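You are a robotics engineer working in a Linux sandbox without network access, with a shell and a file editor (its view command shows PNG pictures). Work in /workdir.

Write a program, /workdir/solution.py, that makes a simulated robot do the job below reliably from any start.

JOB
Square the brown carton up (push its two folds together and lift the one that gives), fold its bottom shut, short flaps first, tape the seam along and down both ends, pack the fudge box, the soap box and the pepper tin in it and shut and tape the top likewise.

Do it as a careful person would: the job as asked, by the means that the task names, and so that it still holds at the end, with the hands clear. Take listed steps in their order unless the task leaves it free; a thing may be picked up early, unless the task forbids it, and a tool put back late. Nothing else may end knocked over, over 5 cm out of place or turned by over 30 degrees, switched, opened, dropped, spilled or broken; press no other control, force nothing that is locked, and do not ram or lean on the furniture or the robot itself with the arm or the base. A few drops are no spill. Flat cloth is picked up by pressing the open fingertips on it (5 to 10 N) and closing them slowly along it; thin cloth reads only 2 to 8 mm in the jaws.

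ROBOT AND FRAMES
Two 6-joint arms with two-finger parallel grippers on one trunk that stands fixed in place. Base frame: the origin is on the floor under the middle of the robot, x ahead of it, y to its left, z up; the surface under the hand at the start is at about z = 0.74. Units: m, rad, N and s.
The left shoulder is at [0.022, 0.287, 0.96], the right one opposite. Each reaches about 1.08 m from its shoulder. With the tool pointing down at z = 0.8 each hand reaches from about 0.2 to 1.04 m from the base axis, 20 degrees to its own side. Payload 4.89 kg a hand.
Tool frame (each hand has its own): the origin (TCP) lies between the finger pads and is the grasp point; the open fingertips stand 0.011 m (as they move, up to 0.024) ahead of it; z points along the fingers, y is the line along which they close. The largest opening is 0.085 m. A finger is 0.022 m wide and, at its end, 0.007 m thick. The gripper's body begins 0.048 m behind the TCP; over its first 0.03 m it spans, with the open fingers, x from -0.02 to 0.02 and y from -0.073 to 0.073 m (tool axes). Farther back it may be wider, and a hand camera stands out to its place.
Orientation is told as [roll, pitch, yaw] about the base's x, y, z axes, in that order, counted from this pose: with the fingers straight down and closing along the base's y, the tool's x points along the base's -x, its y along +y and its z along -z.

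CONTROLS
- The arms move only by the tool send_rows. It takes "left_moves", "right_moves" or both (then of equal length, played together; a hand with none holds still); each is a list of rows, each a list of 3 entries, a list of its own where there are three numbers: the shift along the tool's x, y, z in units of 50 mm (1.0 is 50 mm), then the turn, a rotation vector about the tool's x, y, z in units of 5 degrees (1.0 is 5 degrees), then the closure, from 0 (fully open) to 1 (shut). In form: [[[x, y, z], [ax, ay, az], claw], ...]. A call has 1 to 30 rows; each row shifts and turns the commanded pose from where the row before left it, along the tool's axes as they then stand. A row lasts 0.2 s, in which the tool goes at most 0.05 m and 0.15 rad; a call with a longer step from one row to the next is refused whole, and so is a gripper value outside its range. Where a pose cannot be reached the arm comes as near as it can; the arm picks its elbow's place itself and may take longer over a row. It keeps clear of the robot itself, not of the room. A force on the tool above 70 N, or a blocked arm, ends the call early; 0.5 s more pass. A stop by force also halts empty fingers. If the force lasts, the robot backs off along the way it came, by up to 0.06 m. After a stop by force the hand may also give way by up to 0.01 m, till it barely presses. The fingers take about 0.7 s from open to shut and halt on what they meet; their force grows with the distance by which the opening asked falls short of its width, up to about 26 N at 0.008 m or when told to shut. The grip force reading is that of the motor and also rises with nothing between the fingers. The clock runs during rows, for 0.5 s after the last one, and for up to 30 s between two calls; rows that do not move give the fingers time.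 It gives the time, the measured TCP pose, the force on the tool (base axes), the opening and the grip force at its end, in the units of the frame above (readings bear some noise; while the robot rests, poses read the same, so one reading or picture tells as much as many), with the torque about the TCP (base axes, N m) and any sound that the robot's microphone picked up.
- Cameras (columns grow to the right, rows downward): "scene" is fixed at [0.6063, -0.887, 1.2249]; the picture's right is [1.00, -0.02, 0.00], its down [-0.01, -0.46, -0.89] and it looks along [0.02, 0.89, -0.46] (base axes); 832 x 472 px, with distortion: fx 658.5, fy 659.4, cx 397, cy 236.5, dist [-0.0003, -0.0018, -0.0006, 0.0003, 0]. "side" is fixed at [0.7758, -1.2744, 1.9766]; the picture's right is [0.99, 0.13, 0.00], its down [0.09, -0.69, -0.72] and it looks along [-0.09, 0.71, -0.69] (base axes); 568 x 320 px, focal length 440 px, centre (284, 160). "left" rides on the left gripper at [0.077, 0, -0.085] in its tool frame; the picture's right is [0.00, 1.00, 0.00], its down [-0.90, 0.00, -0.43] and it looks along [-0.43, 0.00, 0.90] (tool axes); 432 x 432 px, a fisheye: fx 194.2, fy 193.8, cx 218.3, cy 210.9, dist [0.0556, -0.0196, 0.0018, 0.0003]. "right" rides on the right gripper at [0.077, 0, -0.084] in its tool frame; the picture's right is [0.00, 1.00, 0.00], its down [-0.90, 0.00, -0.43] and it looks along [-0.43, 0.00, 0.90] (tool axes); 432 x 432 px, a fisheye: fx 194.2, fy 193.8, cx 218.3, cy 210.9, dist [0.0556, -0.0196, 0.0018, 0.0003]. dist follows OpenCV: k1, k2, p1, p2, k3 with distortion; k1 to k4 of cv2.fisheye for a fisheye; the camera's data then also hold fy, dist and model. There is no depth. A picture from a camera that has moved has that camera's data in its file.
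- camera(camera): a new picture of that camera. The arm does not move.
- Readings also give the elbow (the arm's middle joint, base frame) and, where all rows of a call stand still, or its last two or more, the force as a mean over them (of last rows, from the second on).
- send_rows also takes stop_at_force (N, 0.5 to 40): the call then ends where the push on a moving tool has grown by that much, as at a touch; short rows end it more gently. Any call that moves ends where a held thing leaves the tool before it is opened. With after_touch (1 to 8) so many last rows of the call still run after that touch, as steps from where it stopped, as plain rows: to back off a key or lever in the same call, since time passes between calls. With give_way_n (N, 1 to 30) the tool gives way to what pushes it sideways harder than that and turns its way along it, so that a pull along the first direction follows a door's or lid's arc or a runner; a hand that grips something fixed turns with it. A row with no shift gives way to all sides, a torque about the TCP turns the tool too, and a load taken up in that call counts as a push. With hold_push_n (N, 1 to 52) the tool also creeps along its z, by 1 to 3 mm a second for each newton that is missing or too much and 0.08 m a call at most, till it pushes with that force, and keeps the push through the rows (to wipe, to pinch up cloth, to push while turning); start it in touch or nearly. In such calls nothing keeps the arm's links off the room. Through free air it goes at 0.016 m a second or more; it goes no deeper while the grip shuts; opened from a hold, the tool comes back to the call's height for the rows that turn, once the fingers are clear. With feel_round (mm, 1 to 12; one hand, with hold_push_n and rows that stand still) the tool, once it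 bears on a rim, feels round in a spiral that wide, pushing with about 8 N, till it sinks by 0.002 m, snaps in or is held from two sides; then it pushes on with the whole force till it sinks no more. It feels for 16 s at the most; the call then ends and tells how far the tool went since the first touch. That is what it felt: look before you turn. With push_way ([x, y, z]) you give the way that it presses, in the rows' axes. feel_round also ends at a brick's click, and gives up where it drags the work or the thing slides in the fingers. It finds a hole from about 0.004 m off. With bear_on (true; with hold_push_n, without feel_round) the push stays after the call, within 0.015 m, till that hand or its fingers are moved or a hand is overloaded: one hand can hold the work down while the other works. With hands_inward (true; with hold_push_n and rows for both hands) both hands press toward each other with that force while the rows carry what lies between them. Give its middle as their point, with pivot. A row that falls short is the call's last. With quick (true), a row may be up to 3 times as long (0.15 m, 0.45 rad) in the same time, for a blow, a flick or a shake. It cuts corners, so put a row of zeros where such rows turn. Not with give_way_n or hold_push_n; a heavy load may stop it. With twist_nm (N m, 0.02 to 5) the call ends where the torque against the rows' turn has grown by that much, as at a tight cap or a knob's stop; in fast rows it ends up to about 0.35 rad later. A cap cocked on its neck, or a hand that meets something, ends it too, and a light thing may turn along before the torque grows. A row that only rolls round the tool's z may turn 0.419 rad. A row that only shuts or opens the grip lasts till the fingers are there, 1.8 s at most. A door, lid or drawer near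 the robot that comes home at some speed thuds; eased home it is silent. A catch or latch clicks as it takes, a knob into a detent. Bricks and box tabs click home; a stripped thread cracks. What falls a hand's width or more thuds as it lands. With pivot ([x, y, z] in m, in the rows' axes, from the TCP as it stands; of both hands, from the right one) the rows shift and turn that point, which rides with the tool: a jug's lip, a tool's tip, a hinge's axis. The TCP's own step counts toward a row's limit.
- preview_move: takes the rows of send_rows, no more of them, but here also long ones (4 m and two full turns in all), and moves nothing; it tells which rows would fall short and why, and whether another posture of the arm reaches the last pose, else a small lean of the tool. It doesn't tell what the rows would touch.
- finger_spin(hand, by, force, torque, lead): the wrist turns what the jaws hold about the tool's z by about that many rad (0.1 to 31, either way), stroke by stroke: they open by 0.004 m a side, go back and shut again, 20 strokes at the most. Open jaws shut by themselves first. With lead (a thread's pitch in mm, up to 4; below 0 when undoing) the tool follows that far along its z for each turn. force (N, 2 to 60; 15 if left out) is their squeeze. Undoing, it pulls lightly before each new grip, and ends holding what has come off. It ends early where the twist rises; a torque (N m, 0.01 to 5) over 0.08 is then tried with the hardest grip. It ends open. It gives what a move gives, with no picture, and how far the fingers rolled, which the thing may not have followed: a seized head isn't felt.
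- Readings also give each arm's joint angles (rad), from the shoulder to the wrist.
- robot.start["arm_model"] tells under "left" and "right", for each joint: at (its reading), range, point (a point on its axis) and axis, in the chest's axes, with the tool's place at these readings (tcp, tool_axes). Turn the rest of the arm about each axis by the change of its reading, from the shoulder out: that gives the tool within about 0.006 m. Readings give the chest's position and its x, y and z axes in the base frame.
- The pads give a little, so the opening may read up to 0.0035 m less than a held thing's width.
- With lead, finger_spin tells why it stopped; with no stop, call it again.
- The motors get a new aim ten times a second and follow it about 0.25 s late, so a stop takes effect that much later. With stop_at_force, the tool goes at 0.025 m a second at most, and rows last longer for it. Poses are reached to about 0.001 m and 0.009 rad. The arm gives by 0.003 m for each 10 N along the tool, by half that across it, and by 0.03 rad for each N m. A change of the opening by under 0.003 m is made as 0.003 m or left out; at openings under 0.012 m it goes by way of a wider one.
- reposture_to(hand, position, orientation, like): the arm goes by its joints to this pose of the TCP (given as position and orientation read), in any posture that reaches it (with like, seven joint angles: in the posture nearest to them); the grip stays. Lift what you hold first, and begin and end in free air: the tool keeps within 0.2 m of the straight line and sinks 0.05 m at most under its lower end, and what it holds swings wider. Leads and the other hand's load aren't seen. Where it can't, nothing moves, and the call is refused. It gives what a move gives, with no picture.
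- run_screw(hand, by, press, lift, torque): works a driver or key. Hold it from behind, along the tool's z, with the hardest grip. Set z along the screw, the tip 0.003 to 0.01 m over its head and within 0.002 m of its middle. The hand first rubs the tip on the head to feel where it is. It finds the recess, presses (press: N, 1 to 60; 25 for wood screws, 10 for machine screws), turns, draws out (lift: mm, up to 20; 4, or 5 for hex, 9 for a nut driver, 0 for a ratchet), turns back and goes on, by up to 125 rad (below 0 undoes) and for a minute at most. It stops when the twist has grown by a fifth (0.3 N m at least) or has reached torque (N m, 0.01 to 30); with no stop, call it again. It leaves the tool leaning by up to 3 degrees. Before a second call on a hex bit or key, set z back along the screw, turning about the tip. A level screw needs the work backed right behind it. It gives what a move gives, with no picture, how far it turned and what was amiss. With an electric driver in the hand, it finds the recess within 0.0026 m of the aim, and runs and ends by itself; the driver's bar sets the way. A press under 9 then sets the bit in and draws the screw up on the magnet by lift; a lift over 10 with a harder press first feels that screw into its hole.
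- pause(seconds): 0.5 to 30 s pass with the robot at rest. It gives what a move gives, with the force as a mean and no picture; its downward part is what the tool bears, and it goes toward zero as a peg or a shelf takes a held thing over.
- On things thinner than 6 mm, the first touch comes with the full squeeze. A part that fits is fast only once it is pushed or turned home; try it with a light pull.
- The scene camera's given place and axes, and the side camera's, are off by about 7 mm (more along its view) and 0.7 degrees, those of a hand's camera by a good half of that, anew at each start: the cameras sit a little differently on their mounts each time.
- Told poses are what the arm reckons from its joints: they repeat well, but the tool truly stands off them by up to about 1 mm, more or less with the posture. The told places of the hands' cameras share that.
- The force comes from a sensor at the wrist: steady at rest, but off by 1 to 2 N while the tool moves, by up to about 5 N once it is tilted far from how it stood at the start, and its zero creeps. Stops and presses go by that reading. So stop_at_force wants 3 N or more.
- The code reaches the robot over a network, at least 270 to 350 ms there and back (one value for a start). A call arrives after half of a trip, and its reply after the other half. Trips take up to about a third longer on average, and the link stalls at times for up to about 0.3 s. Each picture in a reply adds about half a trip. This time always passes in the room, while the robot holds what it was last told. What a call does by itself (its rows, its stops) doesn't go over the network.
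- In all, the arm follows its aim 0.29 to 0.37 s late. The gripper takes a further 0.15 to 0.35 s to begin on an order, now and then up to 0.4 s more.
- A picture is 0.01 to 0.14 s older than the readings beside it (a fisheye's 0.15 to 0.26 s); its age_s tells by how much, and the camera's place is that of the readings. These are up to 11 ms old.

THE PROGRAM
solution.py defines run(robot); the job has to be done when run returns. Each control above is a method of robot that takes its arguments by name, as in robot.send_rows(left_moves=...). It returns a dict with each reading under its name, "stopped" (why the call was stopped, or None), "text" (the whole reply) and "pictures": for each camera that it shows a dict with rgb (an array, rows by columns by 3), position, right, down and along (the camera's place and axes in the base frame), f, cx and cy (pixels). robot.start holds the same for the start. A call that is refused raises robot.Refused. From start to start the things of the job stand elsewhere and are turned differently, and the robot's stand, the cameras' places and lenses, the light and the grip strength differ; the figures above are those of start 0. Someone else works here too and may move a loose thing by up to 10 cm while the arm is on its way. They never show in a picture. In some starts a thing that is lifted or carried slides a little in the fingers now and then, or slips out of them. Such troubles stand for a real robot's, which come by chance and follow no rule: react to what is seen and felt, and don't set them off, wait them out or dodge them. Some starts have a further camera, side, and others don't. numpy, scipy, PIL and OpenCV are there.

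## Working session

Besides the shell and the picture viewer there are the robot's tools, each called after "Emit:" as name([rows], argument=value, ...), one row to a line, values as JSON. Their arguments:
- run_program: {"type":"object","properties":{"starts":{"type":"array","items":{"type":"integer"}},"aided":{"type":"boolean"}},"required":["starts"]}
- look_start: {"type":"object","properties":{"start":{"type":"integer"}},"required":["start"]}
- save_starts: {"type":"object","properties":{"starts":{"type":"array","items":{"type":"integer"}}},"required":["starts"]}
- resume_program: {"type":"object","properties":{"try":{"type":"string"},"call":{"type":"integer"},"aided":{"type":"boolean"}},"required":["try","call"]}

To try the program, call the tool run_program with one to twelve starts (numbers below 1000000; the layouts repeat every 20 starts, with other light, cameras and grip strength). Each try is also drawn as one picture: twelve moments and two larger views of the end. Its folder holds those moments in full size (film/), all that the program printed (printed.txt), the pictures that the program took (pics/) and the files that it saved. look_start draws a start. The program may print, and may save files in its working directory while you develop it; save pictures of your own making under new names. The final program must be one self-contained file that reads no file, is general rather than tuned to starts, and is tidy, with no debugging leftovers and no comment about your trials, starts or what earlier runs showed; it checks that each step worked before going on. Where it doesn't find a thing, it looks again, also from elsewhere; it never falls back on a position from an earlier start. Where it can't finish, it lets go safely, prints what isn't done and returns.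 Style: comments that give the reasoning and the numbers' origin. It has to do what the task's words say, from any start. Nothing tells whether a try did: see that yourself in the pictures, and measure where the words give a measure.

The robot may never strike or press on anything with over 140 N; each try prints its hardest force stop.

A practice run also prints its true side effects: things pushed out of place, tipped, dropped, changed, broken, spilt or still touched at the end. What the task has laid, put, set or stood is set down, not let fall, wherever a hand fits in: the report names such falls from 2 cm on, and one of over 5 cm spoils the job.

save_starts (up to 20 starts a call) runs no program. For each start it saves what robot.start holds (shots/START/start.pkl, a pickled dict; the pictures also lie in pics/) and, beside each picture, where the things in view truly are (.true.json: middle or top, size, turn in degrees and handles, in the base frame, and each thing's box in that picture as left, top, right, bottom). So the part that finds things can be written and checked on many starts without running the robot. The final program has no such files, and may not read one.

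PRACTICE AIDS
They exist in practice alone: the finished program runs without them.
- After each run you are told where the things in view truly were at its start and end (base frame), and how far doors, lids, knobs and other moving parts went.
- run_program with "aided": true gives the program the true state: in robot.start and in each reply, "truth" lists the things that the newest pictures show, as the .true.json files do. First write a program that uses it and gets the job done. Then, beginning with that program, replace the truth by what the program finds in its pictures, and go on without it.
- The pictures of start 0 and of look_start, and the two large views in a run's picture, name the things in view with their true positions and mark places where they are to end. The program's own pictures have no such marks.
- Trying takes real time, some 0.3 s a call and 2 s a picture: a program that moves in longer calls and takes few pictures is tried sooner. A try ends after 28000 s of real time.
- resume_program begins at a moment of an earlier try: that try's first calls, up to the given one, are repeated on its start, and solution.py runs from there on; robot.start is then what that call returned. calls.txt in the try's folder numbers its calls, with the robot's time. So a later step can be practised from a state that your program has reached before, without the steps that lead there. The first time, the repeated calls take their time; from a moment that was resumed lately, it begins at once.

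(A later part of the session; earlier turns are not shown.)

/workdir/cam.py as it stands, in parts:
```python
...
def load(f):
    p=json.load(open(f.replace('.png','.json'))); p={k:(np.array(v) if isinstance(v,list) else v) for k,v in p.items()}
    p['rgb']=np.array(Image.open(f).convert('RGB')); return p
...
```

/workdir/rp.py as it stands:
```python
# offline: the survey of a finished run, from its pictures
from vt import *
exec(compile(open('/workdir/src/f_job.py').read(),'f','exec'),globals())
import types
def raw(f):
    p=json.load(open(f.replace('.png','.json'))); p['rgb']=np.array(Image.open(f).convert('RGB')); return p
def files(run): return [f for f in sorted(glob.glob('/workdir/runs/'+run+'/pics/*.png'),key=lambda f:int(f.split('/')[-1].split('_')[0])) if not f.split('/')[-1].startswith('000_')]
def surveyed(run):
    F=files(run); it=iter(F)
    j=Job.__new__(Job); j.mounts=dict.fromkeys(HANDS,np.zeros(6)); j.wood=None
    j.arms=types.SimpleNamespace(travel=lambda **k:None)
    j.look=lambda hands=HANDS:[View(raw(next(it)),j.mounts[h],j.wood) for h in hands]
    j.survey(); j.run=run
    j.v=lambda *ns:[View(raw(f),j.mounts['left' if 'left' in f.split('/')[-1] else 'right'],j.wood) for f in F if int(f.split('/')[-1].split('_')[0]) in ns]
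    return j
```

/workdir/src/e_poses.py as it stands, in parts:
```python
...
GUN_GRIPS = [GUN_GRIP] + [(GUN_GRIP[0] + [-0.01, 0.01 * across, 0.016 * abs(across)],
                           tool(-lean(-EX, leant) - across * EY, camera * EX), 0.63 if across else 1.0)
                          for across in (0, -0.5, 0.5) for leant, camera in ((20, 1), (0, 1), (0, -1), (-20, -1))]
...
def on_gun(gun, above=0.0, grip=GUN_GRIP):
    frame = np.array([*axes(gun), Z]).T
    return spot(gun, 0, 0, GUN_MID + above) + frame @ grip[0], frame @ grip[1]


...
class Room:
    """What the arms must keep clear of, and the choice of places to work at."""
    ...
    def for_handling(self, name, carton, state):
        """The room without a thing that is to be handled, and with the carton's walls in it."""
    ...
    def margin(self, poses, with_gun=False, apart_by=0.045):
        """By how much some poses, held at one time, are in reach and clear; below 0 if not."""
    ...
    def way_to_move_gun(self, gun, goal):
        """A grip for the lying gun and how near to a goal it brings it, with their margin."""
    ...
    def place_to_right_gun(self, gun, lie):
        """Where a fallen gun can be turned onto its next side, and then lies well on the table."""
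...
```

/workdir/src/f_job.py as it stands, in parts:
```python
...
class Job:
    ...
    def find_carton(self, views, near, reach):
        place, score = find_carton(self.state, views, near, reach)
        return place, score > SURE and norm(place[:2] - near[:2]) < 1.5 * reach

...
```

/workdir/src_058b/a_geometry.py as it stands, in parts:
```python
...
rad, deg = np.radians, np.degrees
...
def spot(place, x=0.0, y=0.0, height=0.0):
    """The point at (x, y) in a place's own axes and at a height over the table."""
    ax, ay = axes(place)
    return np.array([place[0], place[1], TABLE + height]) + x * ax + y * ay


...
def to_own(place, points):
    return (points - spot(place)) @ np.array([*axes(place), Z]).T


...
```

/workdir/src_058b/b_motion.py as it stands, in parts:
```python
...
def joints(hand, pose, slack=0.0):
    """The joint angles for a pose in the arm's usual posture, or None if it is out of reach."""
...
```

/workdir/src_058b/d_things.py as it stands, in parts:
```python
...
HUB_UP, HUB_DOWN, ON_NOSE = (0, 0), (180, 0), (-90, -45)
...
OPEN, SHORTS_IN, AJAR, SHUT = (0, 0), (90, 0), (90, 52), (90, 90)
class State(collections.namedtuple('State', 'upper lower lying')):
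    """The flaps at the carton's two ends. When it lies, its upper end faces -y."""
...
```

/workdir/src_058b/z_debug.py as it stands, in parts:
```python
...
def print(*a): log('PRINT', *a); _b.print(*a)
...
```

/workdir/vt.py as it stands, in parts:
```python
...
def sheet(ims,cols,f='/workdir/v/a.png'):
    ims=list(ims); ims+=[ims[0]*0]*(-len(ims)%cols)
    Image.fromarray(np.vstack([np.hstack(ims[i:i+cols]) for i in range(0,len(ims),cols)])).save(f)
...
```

View /workdir/runs/059_start603/film.png

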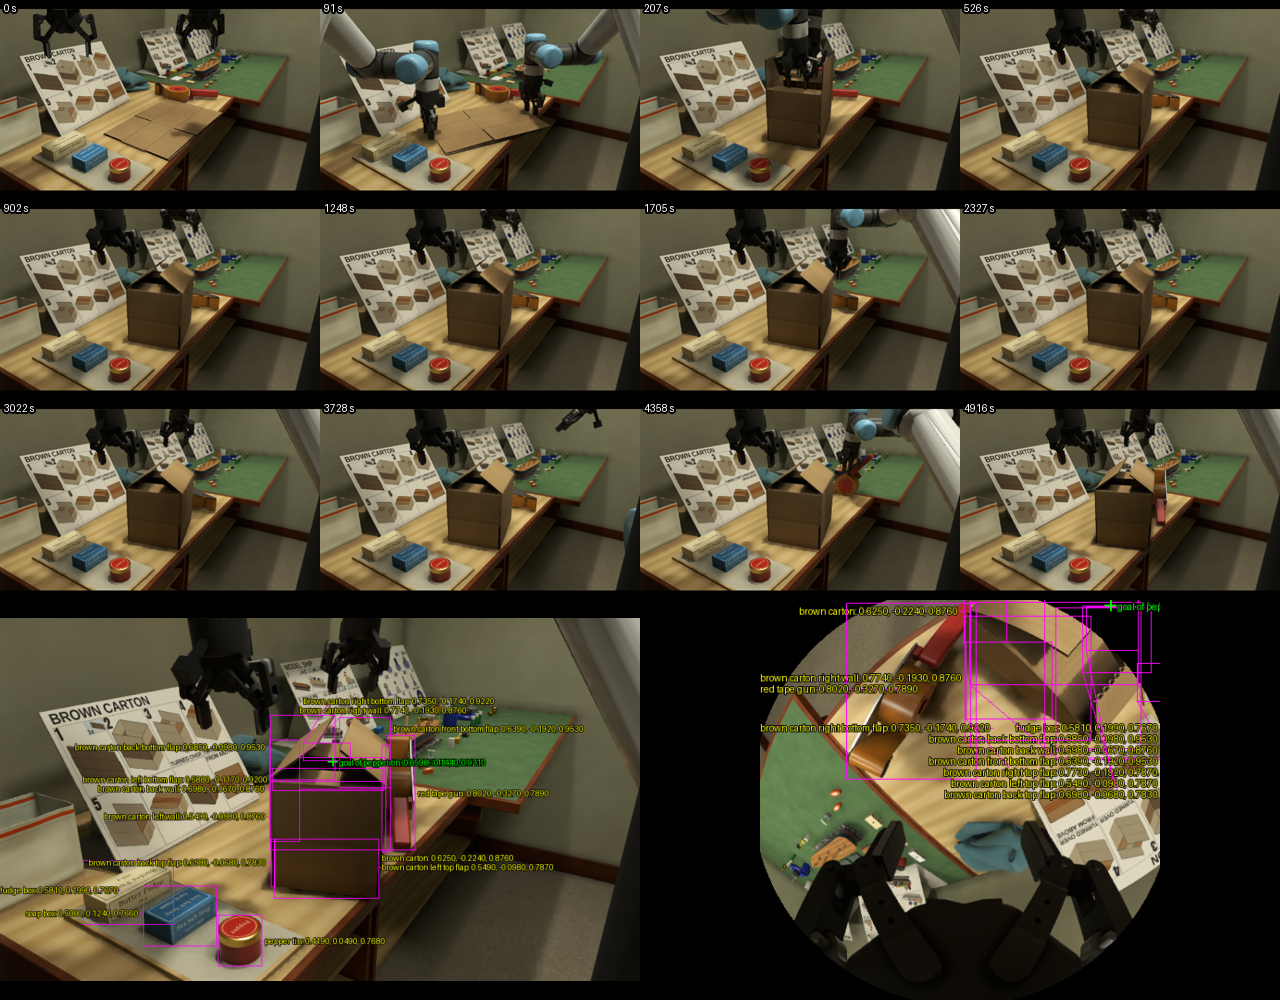

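```bash
cd /workdir; grep -v "   roll" runs/059_start603/log.txt | cut -c1-170 | grep -v "drag_gun\|fallen gun ((180, 0), np.True_) \[0.79" | tail -62; ls runs/059_start603/state_* | tr '\n' ' ' | cut -c1-1200; sed -n 1,60p src/z_debug.py | cut -c1-200
```

```text
4311 1854 fallen gun ((-90, -45), np.True_) [0.786 0.146] 96 err [35 25 9.6] z 0.827
4311 1854 >> right_gun
4345 1865 fallen gun ((-90, -45), np.True_) [0.869 0.15 ] 92 err [37 20 4.4] z 0.827
4380 1880 fallen gun ((180, 0), np.True_) [0.762 0.11 ] 70 err [-6 32 1.7] z 0.767
4380 1880 >> move_gun
4417 1894 fallen gun ((180, 0), np.True_) [0.719 0.142] 90 err [-3 36 -0.2] z 0.767
4417 1894 >> right_gun
4437 1900   ! right_gun<recover_gun<spy_gun<tape ['touch']
4461 1911 fallen gun ((-90, -45), np.True_) [0.715 0.146] 94 err [33 25 8.8] z 0.827
4461 1911 >> right_gun
4495 1922 fallen gun ((-90, -45), np.True_) [0.794 0.148] 90 err [35 20 6.9] z 0.827
4495 1922 >> right_gun
4513 1926 PRINT spy gun, try 2: the tape gun cannot be laid hub up
4513 1927   ! free_hands<tape ['right hand out of reach, approached as far as the arm can: row 2 (row 2: joint 3 at its end (1 is at the shoulder); short by 0.008']
4515 1928   ! free_hands<tape ['right hand out of reach, approached as far as the arm can: row 3 (row 3: joint 3 at its end (1 is at the shoulder); short by 0.008']
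4516 1929   ! free_hands<tape ['right hand out of reach, approached as far as the arm can: row 1 (row 1: joint 3 at its end (1 is at the shoulder); short by 0.009']
4517 1930   ! free_hands<tape ['right hand out of reach, approached as far as the arm can: row 1 (row 1: joint 3 at its end (1 is at the shoulder); short by 0.01 ']
4525 1931 >> recover_gun
4539 1940 fallen gun ((-90, -45), np.True_) [0.878 0.143] 85 err [35 20 6.3] z 0.827
4574 1954 fallen gun ((180, 0), np.True_) [0.811 0.092] 65 err [-5 32 1.6] z 0.767
4574 1954 >> move_gun
4607 1968 fallen gun ((180, 0), np.True_) [0.779 0.138] 32 err [-6 30 2.5] z 0.767
4607 1968 >> right_gun
4630 1974   ! right_gun<recover_gun<spy_gun<tape ['touch']
4647 1984 fallen gun ((-90, -45), np.True_) [0.783 0.145] 16 err [35 21 -11.0] z 0.827
4684 1999 fallen gun ((-90, 21.6), np.True_) [0.663 0.081] 27 err [-1 16 0.5] z 0.789
4684 1999 >> move_gun
4691 2002   ! reach_for_gun<move_gun<recover_gun<spy_g ['touch']
4694 2002 PRINT spy gun, try 3: the hand has come down on the tape gun
4702 2005 >> recover_gun
4716 2014 fallen gun ((-90, 21.6), np.True_) [0.663 0.08 ] 30 err [-2 12 4.8] z 0.789
4716 2014 >> move_gun
4716 2015   ! reach_for_gun<move_gun<recover_gun<spy_g ['stopped in row 11 (right hand): the force on the tool passed its limit at 84 N (the readings are from after the s
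4722 2015 PRINT spy gun, try 4: a move ended early (stopped in row 11 (right hand): the force on the tool passed its limit at 84 N (the readings are from after the stop);
4729 2018 PRINT tape, try 5: a move ended early (stopped in row 11 (right hand): the force on the tool passed its limit at 84 N (the readings are from after the stop); th
4733 2021 >> tape
4733 2021 >> recover_gun
4748 2030 fallen gun ((-90, 21.6), np.False_) [0.663 0.083] 28 err [-1 17 0.2] z 0.789
4763 2036 fallen gun ((-90, 21.6), np.True_) [0.675 0.089] 25 err [12 16 -2.5] z 0.789
4763 2036 >> move_gun
4770 2039   ! reach_for_gun<move_gun<recover_gun<spy_g ['touch']
4771 2039 PRINT spy gun, try 1: the hand has come down on the tape gun
4778 2042 >> recover_gun
4794 2051 fallen gun ((-90, 21.6), np.False_) [0.665 0.094] 26 err [-0 18 -0.9] z 0.789
4807 2057 fallen gun ((-90, 21.6), np.True_) [0.666 0.093] 27 err [0 16 0.3] z 0.789
4807 2057 >> move_gun
4814 2060   ! reach_for_gun<move_gun<recover_gun<spy_g ['touch']
4816 2060 PRINT spy gun, try 2: the hand has come down on the tape gun
4823 2063 >> recover_gun
4837 2072 fallen gun ((-90, 21.6), np.False_) [0.665 0.093] 27 err [-2 17 0.4] z 0.789
4851 2078 fallen gun ((-90, 21.6), np.True_) [0.666 0.093] 27 err [-0 17 0.2] z 0.789
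4851 2078 >> move_gun
4858 2081   ! reach_for_gun<move_gun<recover_gun<spy_g ['touch']
4859 2081 PRINT spy gun, try 3: the hand has come down on the tape gun
4866 2084 >> recover_gun
4881 2093 fallen gun ((-90, 21.6), np.False_) [0.666 0.094] 28 err [-3 16 -0.4] z 0.789
4896 2099 fallen gun ((-90, 21.6), np.True_) [0.668 0.095] 28 err [-1 16 -0.2] z 0.789
4896 2099 >> move_gun
4903 2102   ! reach_for_gun<move_gun<recover_gun<spy_g ['touch']
4904 2102 PRINT spy gun, try 4: the hand has come down on the tape gun
4911 2105 PRINT tape, try 6: the hand has come down on the tape gun
4916 2108 FAILED Trouble('the hand has come down on the tape gun') 
runs/059_start603/state_0.pkl runs/059_start603/state_1004.pkl runs/059_start603/state_1019.pkl runs/059_start603/state_1035.pkl runs/059_start603/state_1043.pkl runs/059_start603/state_1046.pkl runs/059_start603/state_1055.pkl runs/059_start603/state_106.pkl runs/059_start603/state_1071.pkl runs/059_start603/state_1085.pkl runs/059_start603/state_1103.pkl runs/059_start603/state_1118.pkl runs/059_start603/state_1134.pkl runs/059_start603/state_1149.pkl runs/059_start603/state_1164.pkl runs/059_start603/state_1172.pkl runs/059_start603/state_1175.pkl runs/059_start603/state_1178.pkl runs/059_start603/state_1187.pkl runs/059_start603/state_120.pkl runs/059_start603/state_1202.pkl runs/059_start603/state_1217.pkl runs/059_start603/state_1233.pkl runs/059_start603/state_1248.pkl runs/059_start603/state_1263.pkl runs/059_start603/state_1279.pkl runs/059_start603/state_1295.pkl runs/059_start603/state_1303.pkl runs/059_start603/state_1306.pkl runs/059_start603/state_1315.pkl runs/059_start603/state_1330.pkl runs/059_start603/state_1345.pkl runs/059_start603/state_1360.pkl runs/059_start603/state_137.pkl runs/059_start603/state_1375.pkl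 runs/059_start603/state_138.pkl runs/059_start603/s


# ---- development only
import time as _time, traceback as _tb, inspect as _inspect, pickle as _pickle, builtins as _b
np.set_printoptions(precision=3, suppress=True, linewidth=250)
_log = open('log.txt', 'w', buffering=1); _T = {}; _J = [None]; _seen = []
def _where():
    return '<'.join(f.function for f in _inspect.stack(0)[2:] if 'self' in f.frame.f_locals and isinstance(f.frame.f_locals['self'], Job) and f.function[0] not in '_<' and f.function not in ('f', 'att
def log(*a): _b.print('%4.0f' % _J[0].arms.reply['clock'], _J[0].robot.n, *a, file=_log)
def print(*a): log('PRINT', *a); _b.print(*a)
def _angles():
    return ' '.join(sorted(''.join(w[0] for w in k.split()[2:]).replace('b', 'B', k.split()[2] == 'back') + '%.0f' % v['now'] for k, v in _T.items() if 'now' in v and abs(v['now']) > 1.9 and abs(v['no
def _true(name, job):
    try:
        if name == 'carton':
            a, b = (np.array(_T['brown carton %s wall' % s]['centre']) for s in ('left', 'right'))
            return np.r_[(a + b)[:2] / 2, np.arctan2(*(b - a)[1::-1])]
        t = _T[{'flat': 'brown carton', 'gun': 'red tape gun'}.get(name, name)]
        p = np.r_[t['centre'][:2], rad(t['yaw'])]
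        return moved(p, 0.085) if name == 'flat' else p
    except KeyError: return np.full(3, np.nan)
def _err(p, t, period=np.pi):
    e = np.r_[to_own(t, spot(p))[:2] * 1e3, deg(wrap(p[2] - t[2], period))]
    return '-' if np.isnan(e[0]) else '[%.0f %.0f %.1f]' % tuple(e)
class _Robot:
    def __init__(s, r): s.r = r; s.start = r.start; s.Refused = r.Refused; s.n = 0; s.note(r.start)
    def note(s, reply):
        for t in reply.get('truth', []): _T[t['name']] = t
    def __getattr__(s, name):
        def call(**k):
            s.n += 1; reply = getattr(s.r, name)(**k); s.note(reply)
            odd = [l[:130] for l in reply['text'].split('\n') if name != 'camera' and l and not l.startswith(('clock', 'left_', 'right_', 'stops so far', 'hardest press', 'chest', 'left joints', 'righ
            odd = [o if 'as much as was asked' not in o and 'push on' not in o else 'touch' for o in odd]
            if odd: log('  !', _where(), odd)
            return reply
        return call
_search, _calibrate, _fit, _skew, _taped, _fc, _slip = search, calibrate, fit, find_skew, taped_shares, find_carton, Job.check_slip
_last = [None]
def _rec(name, near, found, extra=None):
    j = _J[0]; _seen.append((j.robot.n, name, _where(), near, found, _true(name, j), *j.state, j.mounts, j.wood, extra)); _pickle.dump(_seen, open('seen.pkl', 'wb'))
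def search(*a, **k):
    _last[0] = r = _search(*a, **k); return r
def fit(*a, **k):
    _last[0] = r = _fit(*a, **k); return r
def calibrate(v):
    r = _calibrate(v); log('mount', (r * 1e3).round(1)); return r
def find_skew(v, near, reach):
    r = _skew(v, near, reach); log('skew', r[1], '%.2f' % r[2], 'moved', _err(r[0], near), 'err', _err(r[0], _true('carton', 0)), _angles()); _rec('carton', near, r[0]); return r
def taped_shares(v, place, level):
    r = list(_taped(v, place, level)); log('taped', np.round(r, 2)); _rec('taped', place, place); return r
def find_carton(state, v, near, reach):
    r = _fc(state, v, near, reach); log(_where(), 'carton %.2f' % r[1], *(['moved', _err(r[0], near), 'err', _err(r[0], _true('carton', 0)), _angles()] if state == _J[0].state else ['(old)']))
    if state == _J[0].state: _rec('carton', near, r[0])
    return r
def _check_slip(self, hand, *a):
    grip = a[1]
    try: _slip(self, hand, *a)
    finally:
        n = self.load if hand == 'left' else 'red tape gun'; t = ''
        if n in _T:
```

```bash
cd /workdir; ls runs/059_start603/pics/*.png | xargs -n1 basename | sort -n | sed -n 40,66p | tr '\n' ' '; sed -n 128,160p runs/059_start603/calls.txt | tr '\n' ';'; python3 - <<'E'
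from PIL import Image,ImageDraw
import glob
F=sorted(glob.glob('runs/059_start603/pics/*_right.png'),key=lambda f:int(f.split('/')[-1].split('_')[0]))
n=lambda f:int(f.split('/')[-1].split('_')[0])
i0=[i for i,f in enumerate(F) if n(f)>150][0]
sel=[F[3]]+F[i0:i0+11]
im=Image.new('RGB',(432*4,432*3)); d=ImageDraw.Draw(im)
for i,f in enumerate(sel):
    im.paste(Image.open(f),(432*(i%4),432*(i//4))); d.text((432*(i%4)+3,432*(i//4)+3),f[-14:],fill='yellow')
im.save('v/a.png')
E
```

```text
167_right.png 185_right.png 188_right.png 201_right.png 204_right.png 216_right.png 219_right.png 235_right.png 238_right.png 251_right.png 254_right.png 268_right.png 272_right.png 286_right.png 289_right.png 303_right.png 306_right.png 324_right.png 327_right.png 341_right.png 344_right.png 357_right.png 360_right.png 374_right.png 377_right.png 390_right.png 393_right.png 128 289.3 s camera;129 292.1 s send_rows;130 299.0 s send_rows;131 301.7 s send_rows;132 303.0 s pause;133 304.3 s pause;134 304.6 s camera;135 308.6 s send_rows;136 309.9 s pause;137 310.2 s camera;138 315.4 s send_rows;139 317.6 s send_rows;140 318.8 s send_rows;141 320.5 s send_rows;142 322.6 s send_rows;143 323.9 s send_rows;144 325.8 s send_rows;145 326.9 s send_rows;146 328.9 s send_rows;147 331.8 s send_rows;148 333.5 s send_rows;149 334.7 s send_rows;150 336.0 s send_rows;151 338.6 s send_rows;152 339.9 s pause;153 340.2 s camera;154 344.4 s send_rows;155 345.6 s pause;156 345.9 s camera;157 355.1 s send_rows;158 356.4 s pause;159 359.9 s send_rows;160 361.3 s send_rows;
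```

View /workdir/v/a.png

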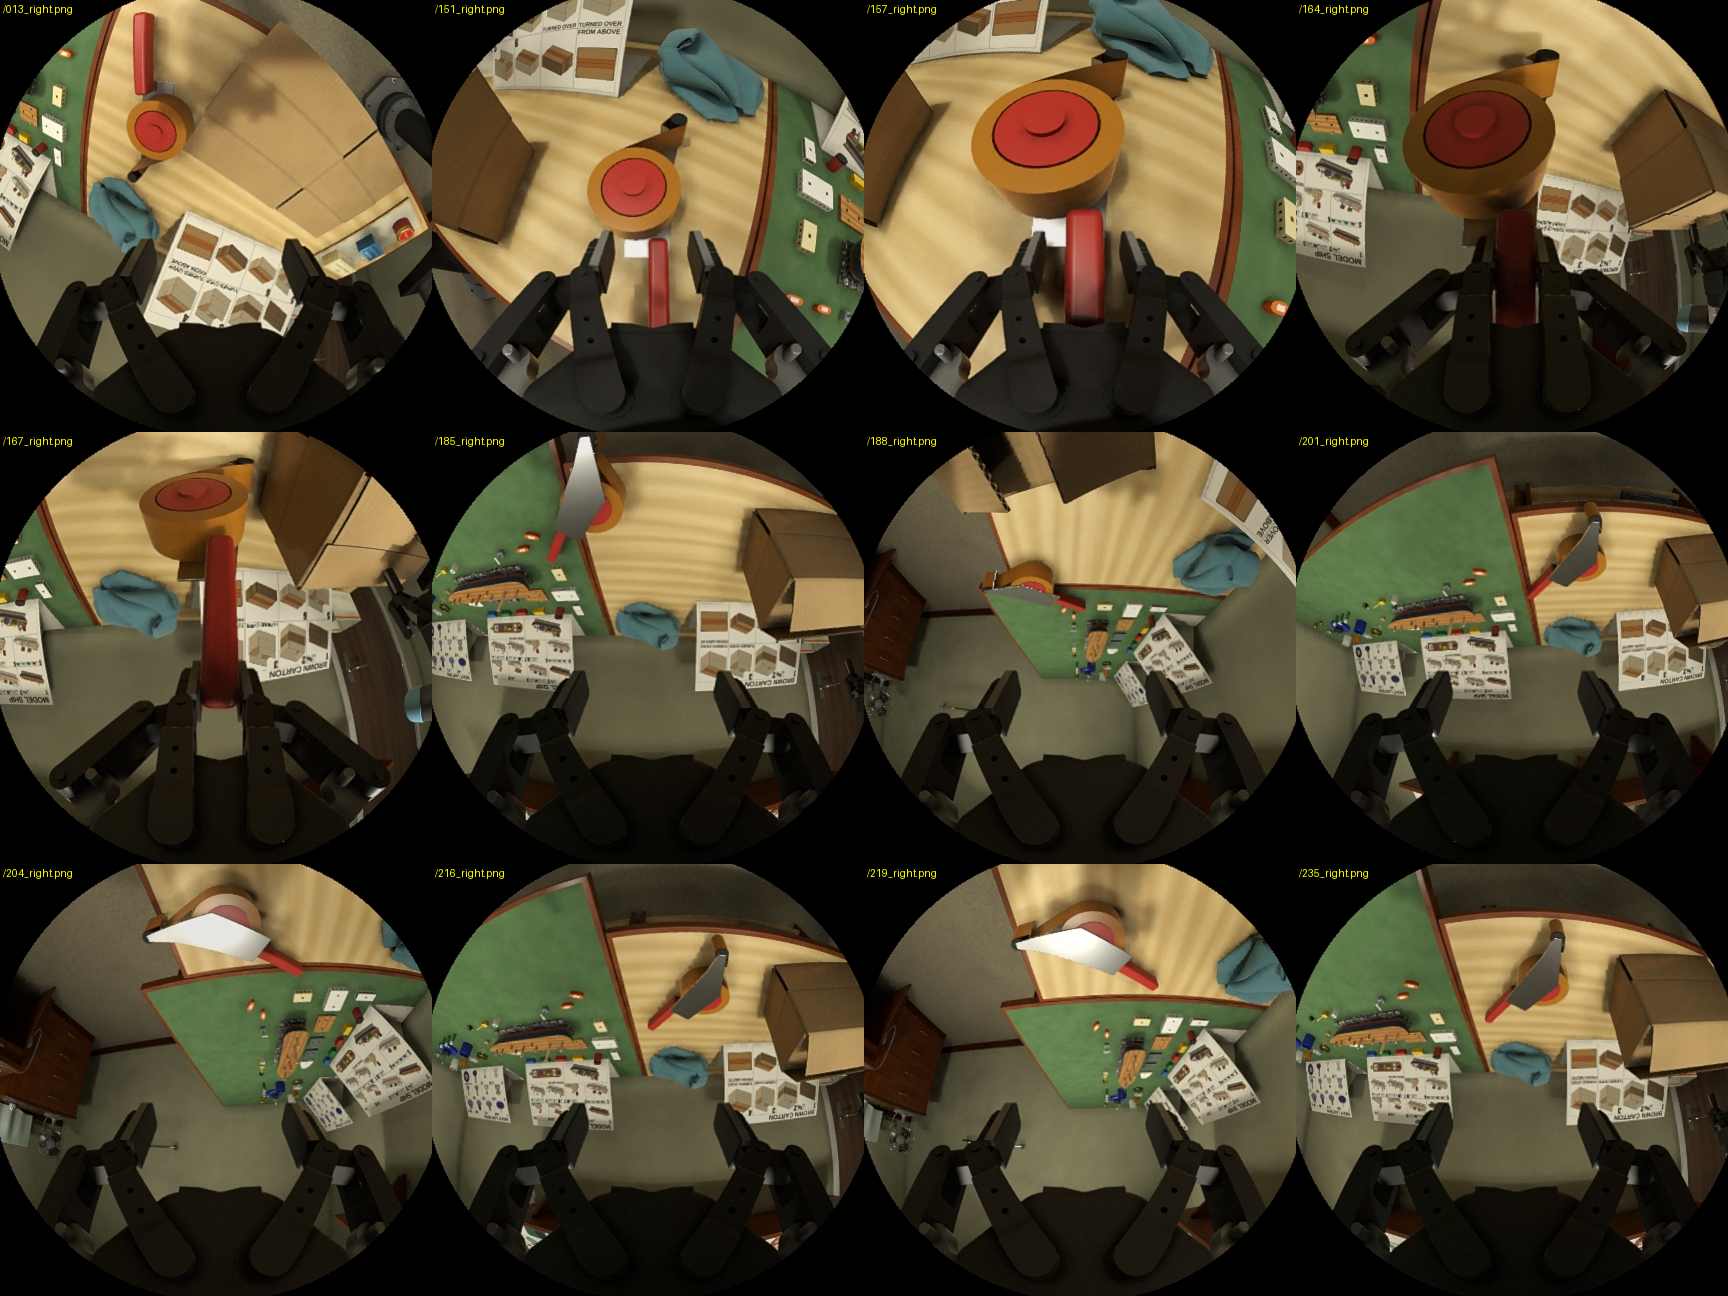

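```bash
cd /workdir; sed -n 60,107p src/z_debug.py | cut -c1-220 | grep -n "state_\|STATE\|fallen" ; cat > t1.py <<'E'
from vt import *
exec(compile(open('/workdir/src/f_job.py').read(),'f','exec'),globals())
import glob
f=sorted(glob.glob('runs/059_start603/state_*.pkl'),key=lambda f:int(f.split('_')[-1][:-4]))
print([x.split('_')[-1][:-4] for x in f][:30])
S=pickle.load(open([x for x in f if int(x.split('_')[-1][:-4])>=201][0],'rb')); print(type(S), list(S) if isinstance(S,dict) else len(S))
E
python3 t1.py; grep -n "def unbroken" -A12 src/*.py | cut -c1-150; grep -n "def joints" -A32 src/b_motion.py | cut -c1-150; grep -n "^JOINT_M" src/*.py; sed -n '/^def onto_nose/,/^def rolling/p' src/e_poses.py
```

```text
6:_ffg = find_fallen_gun
7:def find_fallen_gun(v, spots):
8:    r = _ffg(v, spots); t = _T.get('red tape gun', {}); log('fallen gun', r[1:], to_own(_J[0].room.table, spot(r[0]))[:2], '%.0f' % deg(wrap(r[0][2] - _J[0].room.table[2])), 'err', _err(r[0], _true('gun', 0), 2 * np.pi),
['0', '15', '60', '78', '92', '106', '120', '137', '138', '147', '156', '170', '184', '201', '216', '232', '248', '264', '272', '275', '284', '300', '315', '331', '346', '361', '376', '392', '401', '404']
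<class 'dict'> ['mounts', 'wood', 'room', 'flat', 'carton', 'gun_home', 'roller', 'gun_way', 'gun_astray', 'stub', 'state', 'feet', 'homes', 'slips', 'lies', 'load', 'clamped', 'aim', 'closure']
src/b_motion.py:54:def unbroken(hand, poses):
src/b_motion.py-55-    """Whether the arm can go through some poses without unwinding its last joint on the way."""
src/b_motion.py-56-    angles = [joints(hand, pose) for pose in poses]
src/b_motion.py-57-    return all(q is not None for q in angles) and np.abs(np.diff(angles, axis=0)).max() < np.pi
src/b_motion.py-58-
src/b_motion.py-59-
src/b_motion.py-60-def balls(hand, q):
src/b_motion.py-61-    """The arm, the gripper's body and its camera as rows of x, y, z and radius."""
src/b_motion.py-62-    (p, r), (elbow, wrist1, wrist2, wrist3), aside = links(hand, q)
src/b_motion.py-63-    rods = [(SHOULDER[hand] + 0.138 * aside, elbow + 0.138 * aside, 0.06, 6), (elbow + 0.07 * aside, elbow, 0.06, 2),
src/b_motion.py-64-            (elbow, wrist1, 0.045, 9), (wrist1 - 0.02 * aside, wrist2, 0.047, 4), (wrist2, wrist3, 0.047, 3),
src/b_motion.py-65-            (wrist3 - 0.02 * r[:, 2], p - 0.11 * r[:, 2], 0.045, 5), (p + r @ CAMERA, p + r @ CAMERA, 0.025, 1),
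src/b_motion.py-66-            (p + r @ [0, -0.045, -0.06], p + r @ [0, 0.045, -0.06], 0.025, 3)]
33:def joints(hand, pose, slack=0.0):
34-    """The joint angles for a pose in the arm's usual posture, or None if it is out of reach."""
35-    s, (x, _, z) = SIDE[hand], pose[1].T
36-    v = pose[0] - HAND * z - SHOULDER[hand]
37-    if norm(v[:2]) < WRIST_ASIDE + 0.05:
38-        return None
39-    heading = np.arctan2(v[1], v[0]) - s * np.arcsin(WRIST_ASIDE / norm(v[:2]))
40-    out, aside = axes((0, 0, heading))
41-    pitch = np.arctan2(-z @ out, -z[2])
42-    ahead = np.cos(pitch) * out - np.sin(pitch) * Z
43-    v = v - WRIST_AHEAD * ahead
44-    cosine = ((v @ out) ** 2 + v[2] ** 2 - UPPER_ARM ** 2 - FOREARM ** 2) / (2 * UPPER_ARM * FOREARM)
45-    if abs(cosine) > 1 + slack:
46-        return None
47-    q2 = np.arccos(np.clip(cosine, -1, 1))
48-    q1 = np.arctan2(v @ out, v[2]) - np.arctan2(FOREARM * np.sin(q2), UPPER_ARM + FOREARM * cosine)
49-    q = np.array([s * heading, q1, q2, q1 + q2 - pitch, np.arccos(s * z @ aside),
50-                  np.arctan2(-s * np.cross(z, ahead) @ x, -ahead @ x)])
51-    return q if np.all((q > JOINT_MIN - slack) & (q < JOINT_MAX + slack)) else None
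52-
53-
54-def unbroken(hand, poses):
55-    """Whether the arm can go through some poses without unwinding its last joint on the way."""
56-    angles = [joints(hand, pose) for pose in poses]
57-    return all(q is not None for q in angles) and np.abs(np.diff(angles, axis=0)).max() < np.pi
58-
59-
60-def balls(hand, q):
61-    """The arm, the gripper's body and its camera as rows of x, y, z and radius."""
62-    (p, r), (elbow, wrist1, wrist2, wrist3), aside = links(hand, q)
63-    rods = [(SHOULDER[hand] + 0.138 * aside, elbow + 0.138 * aside, 0.06, 6), (elbow + 0.07 * aside, elbow, 0.06, 2),
64-            (elbow, wrist1, 0.045, 9), (wrist1 - 0.02 * aside, wrist2, 0.047, 4), (wrist2, wrist3, 0.047, 3),
65-            (wrist3 - 0.02 * r[:, 2], p - 0.11 * r[:, 2], 0.045, 5), (p + r @ CAMERA, p + r @ CAMERA, 0.025, 1),
src/b_motion.py:8:JOINT_MIN = np.array([-2.967, -1.658, 0.035, -1.152, -2.967, -3.054])
src/b_motion.py:9:JOINT_MAX = np.array([2.967, 1.955, 2.862, 4.765, 2.967, 3.054])
def onto_nose(gun):
    """From hub down onto its roll's rim and its roller. Let fall onto these two wheels, it would roll away."""
    middle, (position, rotation) = spot(gun, *HANDLE[:2], GUN_MID), on_gun(gun)
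    hull = to_base(gun, lying(HUB_DOWN, GUN_HULL)) - middle
    x, y = axes(gun)
    for part in np.linspace(0, 1, 7)[1:]:
        q = turn(-rad(ON_NOSE[1]) * part * y) @ turn(rad(90) * part * x)
        yield middle + q @ (position - middle) + (0.004 - GUN_MID - (hull @ q[2]).min()) * Z, q @ rotation


def tipping(gun, lie):
    """Where fingertips go to push a gun that stands on edge over onto its plate, and where it then lies.

    Pushed 0.04 m above its hub it tips rather than slides, and it falls from 29 degrees on.
    """
    hub, side = to_base(gun, lying(lie, HUB)), -np.sign(lie[0])
    points = [hub + side * out * axes(gun)[1] + above * Z for out, above in ((0.07, 0.12), (0.07, 0.04), (-0.04, 0.04))]
    return points, moved(gun, 0, -0.1 * side, -side * rad(lie[1]) / 2)


def rolling(place, level, x, z, nose):
```

```bash
cd /workdir; cat > t1.py <<'E'
from vt import *
exec(compile(open('/workdir/src/f_job.py').read(),'f','exec'),globals())
import copyreg
S=pickle.load(open('runs/059_start603/state_201.pkl','rb'))
print(type(S['room']), S['state'], S['carton'])
r=Room.__new__(Room); r.__dict__.update(S['room'] if isinstance(S['room'],dict) else S['room'].__dict__)
room=r.for_handling('tape gun',S['carton'],State(*S['state']))
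print(r.table, 'carton own',to_own(r.table,spot(S['carton'])))
g=np.r_[spot(r.table,0.79,0.148)[:2],r.table[2]+rad(-124)]
place=room.place_to_right_gun(g,HUB_DOWN); print(g,place)
(grip,goal),m=room.way_to_move_gun(g,place); print(goal,m)
for i,grip in enumerate(GUN_GRIPS):
    out=[]
    for h in (0.1,0):
        p=on_gun(g,h,grip); q=joints('right',p,0.5)
        out.append((round(room.margin({'right':p}),3), None if q is None else q.round(2)))
    print(i,out)
# map: share of lies that have a grip
for x,y in ((0.74,0.13),(0.79,0.148),(0.85,0.12),(0.7,0.1),(0.76,0.1)):
    print(x,y,[ (yaw,round(room.way_to_move_gun(gg,gg)[1],3)) for yaw in range(-180,180,20) for gg in [np.r_[spot(r.table,x,y)[:2],r.table[2]+rad(yaw)]] if room.way_to_move_gun(gg,gg)[1]<0.003])
E
python3 t1.py
```

```text
<class 'dict'> ((90, 52), (0, 0), False) [ 0.665 -0.132 -0.516]
[ 0.263  0.092 -0.785] carton own [0.443 0.126 0.   ]
[ 0.927 -0.362 -2.949] [ 0.872 -0.318  0.786]
[ 0.872 -0.318 -5.497] -1.0
0 [(-1.0, None), (-1.0, None)]
1 [(-1.0, None), (-1.0, array([-0.03,  1.49,  0.  ,  1.15,  1.65, -0.21]))]
2 [(-1.0, array([-0.05,  1.39,  0.  ,  1.39,  1.57, -0.24])), (-1.0, array([-0.05,  1.51,  0.  ,  1.51,  1.57, -0.24]))]
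3 [(-1.0, array([-0.05,  1.39,  0.  ,  1.39,  1.57,  2.9 ])), (-1.0, array([-0.05,  1.51,  0.  ,  1.51,  1.57,  2.9 ]))]
4 [(np.float64(0.016), array([-0.08,  1.03,  0.83,  2.2 ,  1.48,  2.89])), (np.float64(0.016), array([-0.08,  1.15,  0.87,  2.35,  1.48,  2.89]))]
5 [(-1.0, array([0.08, 1.4 , 0.  , 1.11, 2.07, 0.04])), (-1.0, array([0.08, 1.51, 0.  , 1.22, 2.07, 0.04]))]
6 [(-1.0, array([ 0.07,  1.41,  0.  ,  1.47,  2.03, -0.14])), (np.float64(-0.011), array([ 0.07,  1.47,  0.14,  1.67,  2.03, -0.14]))]
7 [(-1.0, array([0.07, 1.41, 0.  , 1.47, 2.03, 3.  ])), (np.float64(-0.011), array([0.07, 1.47, 0.14, 1.67, 2.03, 3.  ]))]
8 [(np.float64(0.021), array([0.06, 1.08, 0.8 , 2.29, 1.99, 2.84])), (np.float64(0.002), array([0.06, 1.2 , 0.83, 2.43, 1.99, 2.84]))]
9 [(-1.0, None), (-1.0, None)]
10 [(-1.0, array([-0.17,  1.39,  0.  ,  1.22,  1.14, -0.4 ])), (-1.0, array([-0.17,  1.51,  0.  ,  1.33,  1.14, -0.4 ]))]
11 [(-1.0, array([-0.17,  1.39,  0.  ,  1.22,  1.14,  2.74])), (-1.0, array([-0.17,  1.51,  0.  ,  1.33,  1.14,  2.74]))]
12 [(np.float64(0.019), array([-0.2 ,  1.11,  0.66,  1.91,  1.01,  2.87])), (np.float64(0.019), array([-0.2 ,  1.21,  0.72,  2.07,  1.01,  2.87]))]
0.74 0.13 []
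0.79 0.148 [(-140, -1.0)]
0.85 0.12 [(-140, -1.0)]
0.7 0.1 []
0.76 0.1 []
```

```bash
cd /workdir; grep -n "attempt(" src/f_job.py | cut -c1-140; grep -n "class Trouble" -A8 src/*.py | cut -c1-140; grep -n "   roll" src/z_debug.py | cut -c1-260; grep "   roll" runs/059_start501/log.txt | cut -c1-70 | head -60 | pr -2 -t -w 150; grep -n "^UP_THE_END\|^ROUND_THE_EDGE\|^ONTO_THE_TOP\|^ALONG_THE_TOP\|^DOWN_THE_END\|^WALL_X\|^TOP_Z\|^LEG_Z\|^AIR\|^def give" -B2 -A2 src/*.py | cut -c1-170
```

```text
22:    def attempt(self, step, *args, tries=4):
689:            self.attempt(self.spy_gun)      # while the left arm can keep out of the way
710:            self.attempt(self.return_gun)
840:            self.attempt(step, tries=6)
843:        self.attempt(self.stand_on, OPEN)
847:        self.attempt(self.stand_on, SHUT)
848:        self.attempt(self.make_room)
852:        return [('finding the things', lambda: self.attempt(self.survey)),
853:                ('squaring the carton up', lambda: self.attempt(self.square_up)),
856:                *[(f'packing the {name}', lambda name=name: self.attempt(self.pack, name, tries=8))
859:                ('putting the tape gun back', lambda: self.gun_home is None or self.attempt(self.return_gun))]
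src/a_geometry.py:29:class Trouble(Exception):
src/a_geometry.py-30-    """A step has not worked."""
src/a_geometry.py-31-
src/a_geometry.py-32-
src/a_geometry.py-33-def require(condition, complaint):
src/a_geometry.py-34-    if not condition:
src/a_geometry.py-35-        raise Trouble(complaint)
src/a_geometry.py-36-
src/a_geometry.py-37-
82:    roller = to_own(self.carton, p + r @ GUN_GRIP[1].T @ (ROLLER - GUN_GRIP[0])) - self.state.level * Z
83:    log('   roll', '%.0f %.0f n%d' % (way[-1][0] * 1e3, way[-1][1] * 1e3, way[-1][2]), 'at', (roller * 1e3).round(0), 'F', (F @ self.arms.force('right') + 5.7 * Z).round(1), 'FL', (F @ self.arms.force('left')).round(0), self.arms.reply['text'].count('rip'))
 310 134    roll 190 -12 n-10 at [189.	-0. -12.] F [-0.2  0.4	1.1] F	    402 186    roll -129 46 n58 at [-134.   -0.	  43.] F [-6.4	1.2  2.5]
 314 137    roll 143 -12 n-10 at [142.	 0. -13.] F [-0.9 -0.	1.2] F	    403 187    roll -127 46 n58 at [-133.   -0.	  42.] F [-7.5	1.   1.2]
 318 140    roll 134 -10 n-10 at [139.	-1. -10.] F [3.8 0.4 1.3] FL [	    405 188    roll -127 29 n58 at [-132.    0.	  26.] F [-6.8	1.7  2.3]
 320 141    roll 132 8 n-10 at [138.   0.   6.] F [ 4.1	 0.3 -0.2] FL	    406 189    roll -125 9 n58 at [-131.   -0.	  5.] F [-8.1  0.5  2.3]
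 322 142    roll 131 28 n-10 at [138.  -0.  26.] F [ 4.1  0.1 -0.3] FL	    408 190    roll -125 -8 n58 at [-131.    0.	 -12.] F [-7.7	0.9  2. ]
 323 143    roll 129 45 n-10 at [137.  -0.  43.] F [ 4.9  0.7 -0.3] FL	    410 191    roll -123 -8 n50 at [-130.   -0.	 -13.] F [-7.5	0.9  1.6]
 330 147    roll 116 72 n-10 at [114.  -0.  72.] F [0.2 0.  1.1] FL [	    412 192    roll -121 -8 n47 at [-129.    0.	 -13.] F [-8.	1.5  1.1]
 331 148    roll 116 72 n-10 at [114.  -0.  72.] F [0.4 0.2 1.4] FL [	    414 193    roll -120 -9 n44 at [-128.    1.	 -11.] F [-9.8	0.7  3.8]
 335 151    roll 119 69 n-10 at [118.  -1.  69.] F [-0.6  0.9  0.6] FL	    416 194    roll -150 -9 n44 at [-151.   -1.	  -9.] F [-1.5	0.1  1.6]
 336 152    roll 119 67 n-10 at [118.  -1.  67.] F [-0.8  0.6  0.9] FL	    429 199    roll 190 110 n-10 at [190.  -0. 111.] F [-0.2  0.4  1. ] F
 337 153    roll 119 65 n-10 at [117.  -1.  66.] F [0.4 0.7 4.1] FL [	    884 403    roll 190 4 n-10 at [190.	 -1.   4.] F [-0.  -0.4	 1.3] FL
 338 154    roll 119 63 n-10 at [116.  -1.  66.] F [-0.1 -0.5  7.4] FL	    888 406    roll 143 -12 n-10 at [143.   0. -12.] F [-1.   0.9  1.5] F
 340 155    roll 119 63 n-10 at [116.  -1.  66.] F [0.1 0.8 7.7] FL [	    892 409    roll 134 -10 n-10 at [138.  -0. -10.] F [1.5 0.5 0.4] FL [
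 341 156    roll 103 62 n-10 at [100.  -0.  66.] F [0.4 0.7 9.9] FL [	    893 410    roll 131 -10 n-10 at [138.  -0. -10.] F [3.4 0.3 0.3] FL [
 343 157    roll 83 62 n-10 at [81. -0. 66.] F [ 0.1 -0.5  9.1] FL [ 1	    894 411    roll 129 -10 n-10 at [137.   0. -10.] F [4.7 0.7 1.3] FL [
 345 158    roll 63 62 n-10 at [60. -1. 66.] F [0.4 1.1 9.5] FL [ 1. -	    896 412    roll 128 8 n-10 at [136.	 -1.   7.] F [4.8 0.4 0.2] FL [-1
 352 161    roll 63 62 n-10 at [60. -0. 66.] F [-0.1  0.8  9.8] FL [-1	    898 413    roll 127 28 n-10 at [136.  -1.  26.] F [4.3 0.3 0.4] FL [-
 354 162    roll 43 63 n-10 at [41. -1. 66.] F [0.3 0.2 9.8] FL [-0. -	    900 414    roll 126 45 n-10 at [135.  -1.  43.] F [5.1 0.4 0. ] FL [-
 356 163    roll 18 63 n-10 at [16. -1. 66.] F [ 1.   0.5 10.5] FL [-1	    907 418    roll 116 72 n-10 at [115.  -1.  72.] F [-1.   0.5  1.3] FL
 359 164    roll -8 64 n-3 at [-9. -0. 66.] F [ 0.1  0.7 10.2] FL [-0.	    908 419    roll 116 72 n-10 at [116.  -1.  72.] F [-0.9  0.9  1.3] FL
 362 165    roll -35 64 n8 at [-35.  -1.  66.] F [0.2 0.5 9. ] FL [-0.	    911 422    roll 119 69 n-10 at [119.  -1.  70.] F [-1.2  0.3  1.3] FL
 366 166    roll -62 64 n21 at [-61.  -1.  66.] F [-1.2	 0.9  8.9] FL	    912 423    roll 119 67 n-10 at [118.  -0.  68.] F [-1.5  1.6  1.3] FL
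 370 167    roll -89 62 n35 at [-87.  -1.  66.] F [-0.7	 0.6  9.5] FL	    914 424    roll 119 65 n-10 at [119.   1.  66.] F [-0.8  0.9  1.4] FL
 374 168    roll -108 60 n47 at [-105.	 -1.   65.] F [-0.9  0.9  9.8]	    915 425    roll 119 63 n-10 at [119.   0.  65.] F [-0.9  0.8  2.8] FL
 377 169    roll -121 59 n54 at [-118.	 -1.   65.] F [-2.4  0.6 10.6]	    916 426    roll 119 61 n-10 at [118.  -0.  65.] F [-0.2  1.3  6.3] FL
 393 179    roll -143 44 n58 at [-144.	 -0.   43.] F [-2.2  1.3  1.5]	    917 427    roll 119 60 n-10 at [117.  -0.  64.] F [-0.3  1.2  9.3] FL
 394 180    roll -143 42 n58 at [-144.	 -1.   41.] F [-2.6  1.3  1.8]	    919 428    roll 103 60 n-10 at [101.  -1.  64.] F [-0.3  0.4  8.5] FL
 398 183    roll -137 46 n58 at [-139.	  1.   45.] F [-1.4  0.7  1. ]	    921 429    roll 83 60 n-10 at [80. -1. 64.] F [0.3 0.4 9.4] FL [ 0. -
 399 184    roll -134 46 n58 at [-136.	 -0.   46.] F [-2.6  1.2  1.4]	    923 430    roll 63 60 n-10 at [61. -1. 64.] F [-0.2	 0.6 11.4] FL [ 0
 400 185    roll -131 46 n58 at [-135.	 -0.   44.] F [-4.4  1.7  1. ]	    929 433    roll 63 61 n-10 at [60. -1. 64.] F [ 0.1	 1.  10. ] FL [-1
src/e_poses.py-213-
src/e_poses.py-214-
src/e_poses.py:215:def give(nose):
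src/e_poses.py-216-    """How far the roller gives way (m per N, in x and z): the arm's own 0.2 mm, and 0.034 rad per N m."""
src/e_poses.py-217-    u, v, _ = ROLLER - GUN_GRIP[0]
--
src/e_poses.py-224-# ends 65 mm below the top. The roller would catch on the ends of the flaps, so it goes round
src/e_poses.py-225-# the two edges through the air, AIR off the card, and the tape bends round them behind it.
src/e_poses.py:226:WALL_X, TOP_Z, LEG_Z, AIR = HALF_LENGTH + 0.012, HALF_HEIGHT + 0.012, -0.0125, 0.007
src/e_poses.py:227:UP_THE_END = [(WALL_X, z, NOSE_START) for z in (LEG_Z, 0.005, 0.025, 0.042)]
src/e_poses.py:228:ONTO_THE_TOP = [(x, TOP_Z, NOSE_START) for x in (0.116, 0.1, 0.08, 0.06)]
src/e_poses.py:229:ALONG_THE_TOP = [(x, TOP_Z, nose) for x, nose in ((0.04, -10), (0.015, -10), (-0.01, -3), (-0.035, 8), (-0.06, 21),
src/e_poses.py-230-                                                  (-0.085, 35), (-0.103, 47), (-0.116, 54))]
src/e_poses.py:231:DOWN_THE_END = [(-WALL_X, z, NOSE_END) for z in (0.042, 0.025, 0.005, LEG_Z)]
src/e_poses.py:232:ROUND_THE_EDGE = np.array([(WALL_X + AIR, 0.044), (WALL_X + AIR, TOP_Z - 0.003), (WALL_X - 0.003, TOP_Z + AIR),
src/e_poses.py-233-                           (0.116, TOP_Z + AIR)])
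src/e_poses.py-234-
```

```bash
cd /workdir; cat > t1.py <<'E'
from rp import *
j=surveyed('058_start501')
shut=State(SHUT,SHUT,False)
p=np.array([0.64,-0.2,-0.45])
for ns in ((542,543),(546,547),(557,558),(623,624),(627,628),(631,632)):
    st=shut if ns[0]>550 else State(AJAR,SHUT,False)
    q,s=find_carton(st,j.v(*ns),p,0.03); print(ns,q,round(s,2))
for n in (576,579,593,608):
    v=j.v(n)[0]; print(n,np.array(v.picture['position']))
ims=[]
for run,ns in (('058_start501',(579,593,608)),):
    for n in ns: ims.append(cv2.resize(np.array(Image.open(f'runs/{run}/pics/{n}_right.png').convert('RGB'))[:300,60:400],None,fx=1.6,fy=1.6))
F=[f for f in files('059_start501') if 'right' in f]
n=lambda f:int(f.split('/')[-1].split('_')[0])
print([n(f) for f in F][-12:])
for f in F[-6:-3]: ims.append(cv2.resize(np.array(Image.open(f).convert('RGB'))[:300,60:400],None,fx=1.6,fy=1.6))
sheet(ims,3)
E
python3 t1.py; sed -n 536,556p runs/058_start501/calls.txt | tr '\n' ';'; sed -n 183,208p runs/058_start501/calls.txt | tr '\n' ';'
```

```text
(542, 543) [ 0.638 -0.204 -0.465] 0.55
(546, 547) [ 0.64  -0.203 -0.483] 0.55
(557, 558) [ 0.64  -0.205 -0.486] 0.52
(623, 624) [ 0.637 -0.204 -0.463] 0.52
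(627, 628) [ 0.637 -0.204 -0.458] 0.58
(631, 632) [ 0.64  -0.206 -0.469] 0.51
576 [ 0.821 -0.426  0.991]
579 [ 0.779 -0.404  0.974]
593 [ 0.753 -0.393  1.057]
608 [ 0.82  -0.426  1.097]
[426, 438, 441, 446, 452, 456, 459, 472, 507, 527, 537, 543]
536 1126.4 s send_rows;537 1127.8 s pause;538 1128.1 s camera;539 1129.9 s send_rows;540 1131.0 s send_rows;541 1132.2 s send_rows;542 1133.4 s send_rows;543 1134.5 s send_rows;544 1135.7 s send_rows;545 1136.8 s send_rows;546 1138.0 s send_rows;547 1139.1 s send_rows;548 1140.9 s send_rows;549 1142.5 s send_rows;550 1143.9 s send_rows;551 1145.8 s send_rows;552 1147.2 s pause;553 1147.5 s camera;554 1151.0 s send_rows;555 1157.9 s send_rows;556 1160.2 s send_rows;183 391.0 s camera;184 393.1 s send_rows;185 394.3 s send_rows;186 395.4 s send_rows;187 396.6 s send_rows;188 397.8 s send_rows;189 399.0 s send_rows;190 400.2 s send_rows;191 401.9 s send_rows;192 403.9 s send_rows;193 405.6 s send_rows;194 407.8 s send_rows;195 409.3 s send_rows;196 410.8 s send_rows;197 412.4 s send_rows;198 413.7 s send_rows;199 415.9 s send_rows;200 417.6 s send_rows;201 419.8 s send_rows;202 421.9 s send_rows;203 425.9 s send_rows;204 429.2 s send_rows;205 430.5 s send_rows;206 431.9 s pause;207 432.2 s camera;208 436.4 s send_rows;
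```

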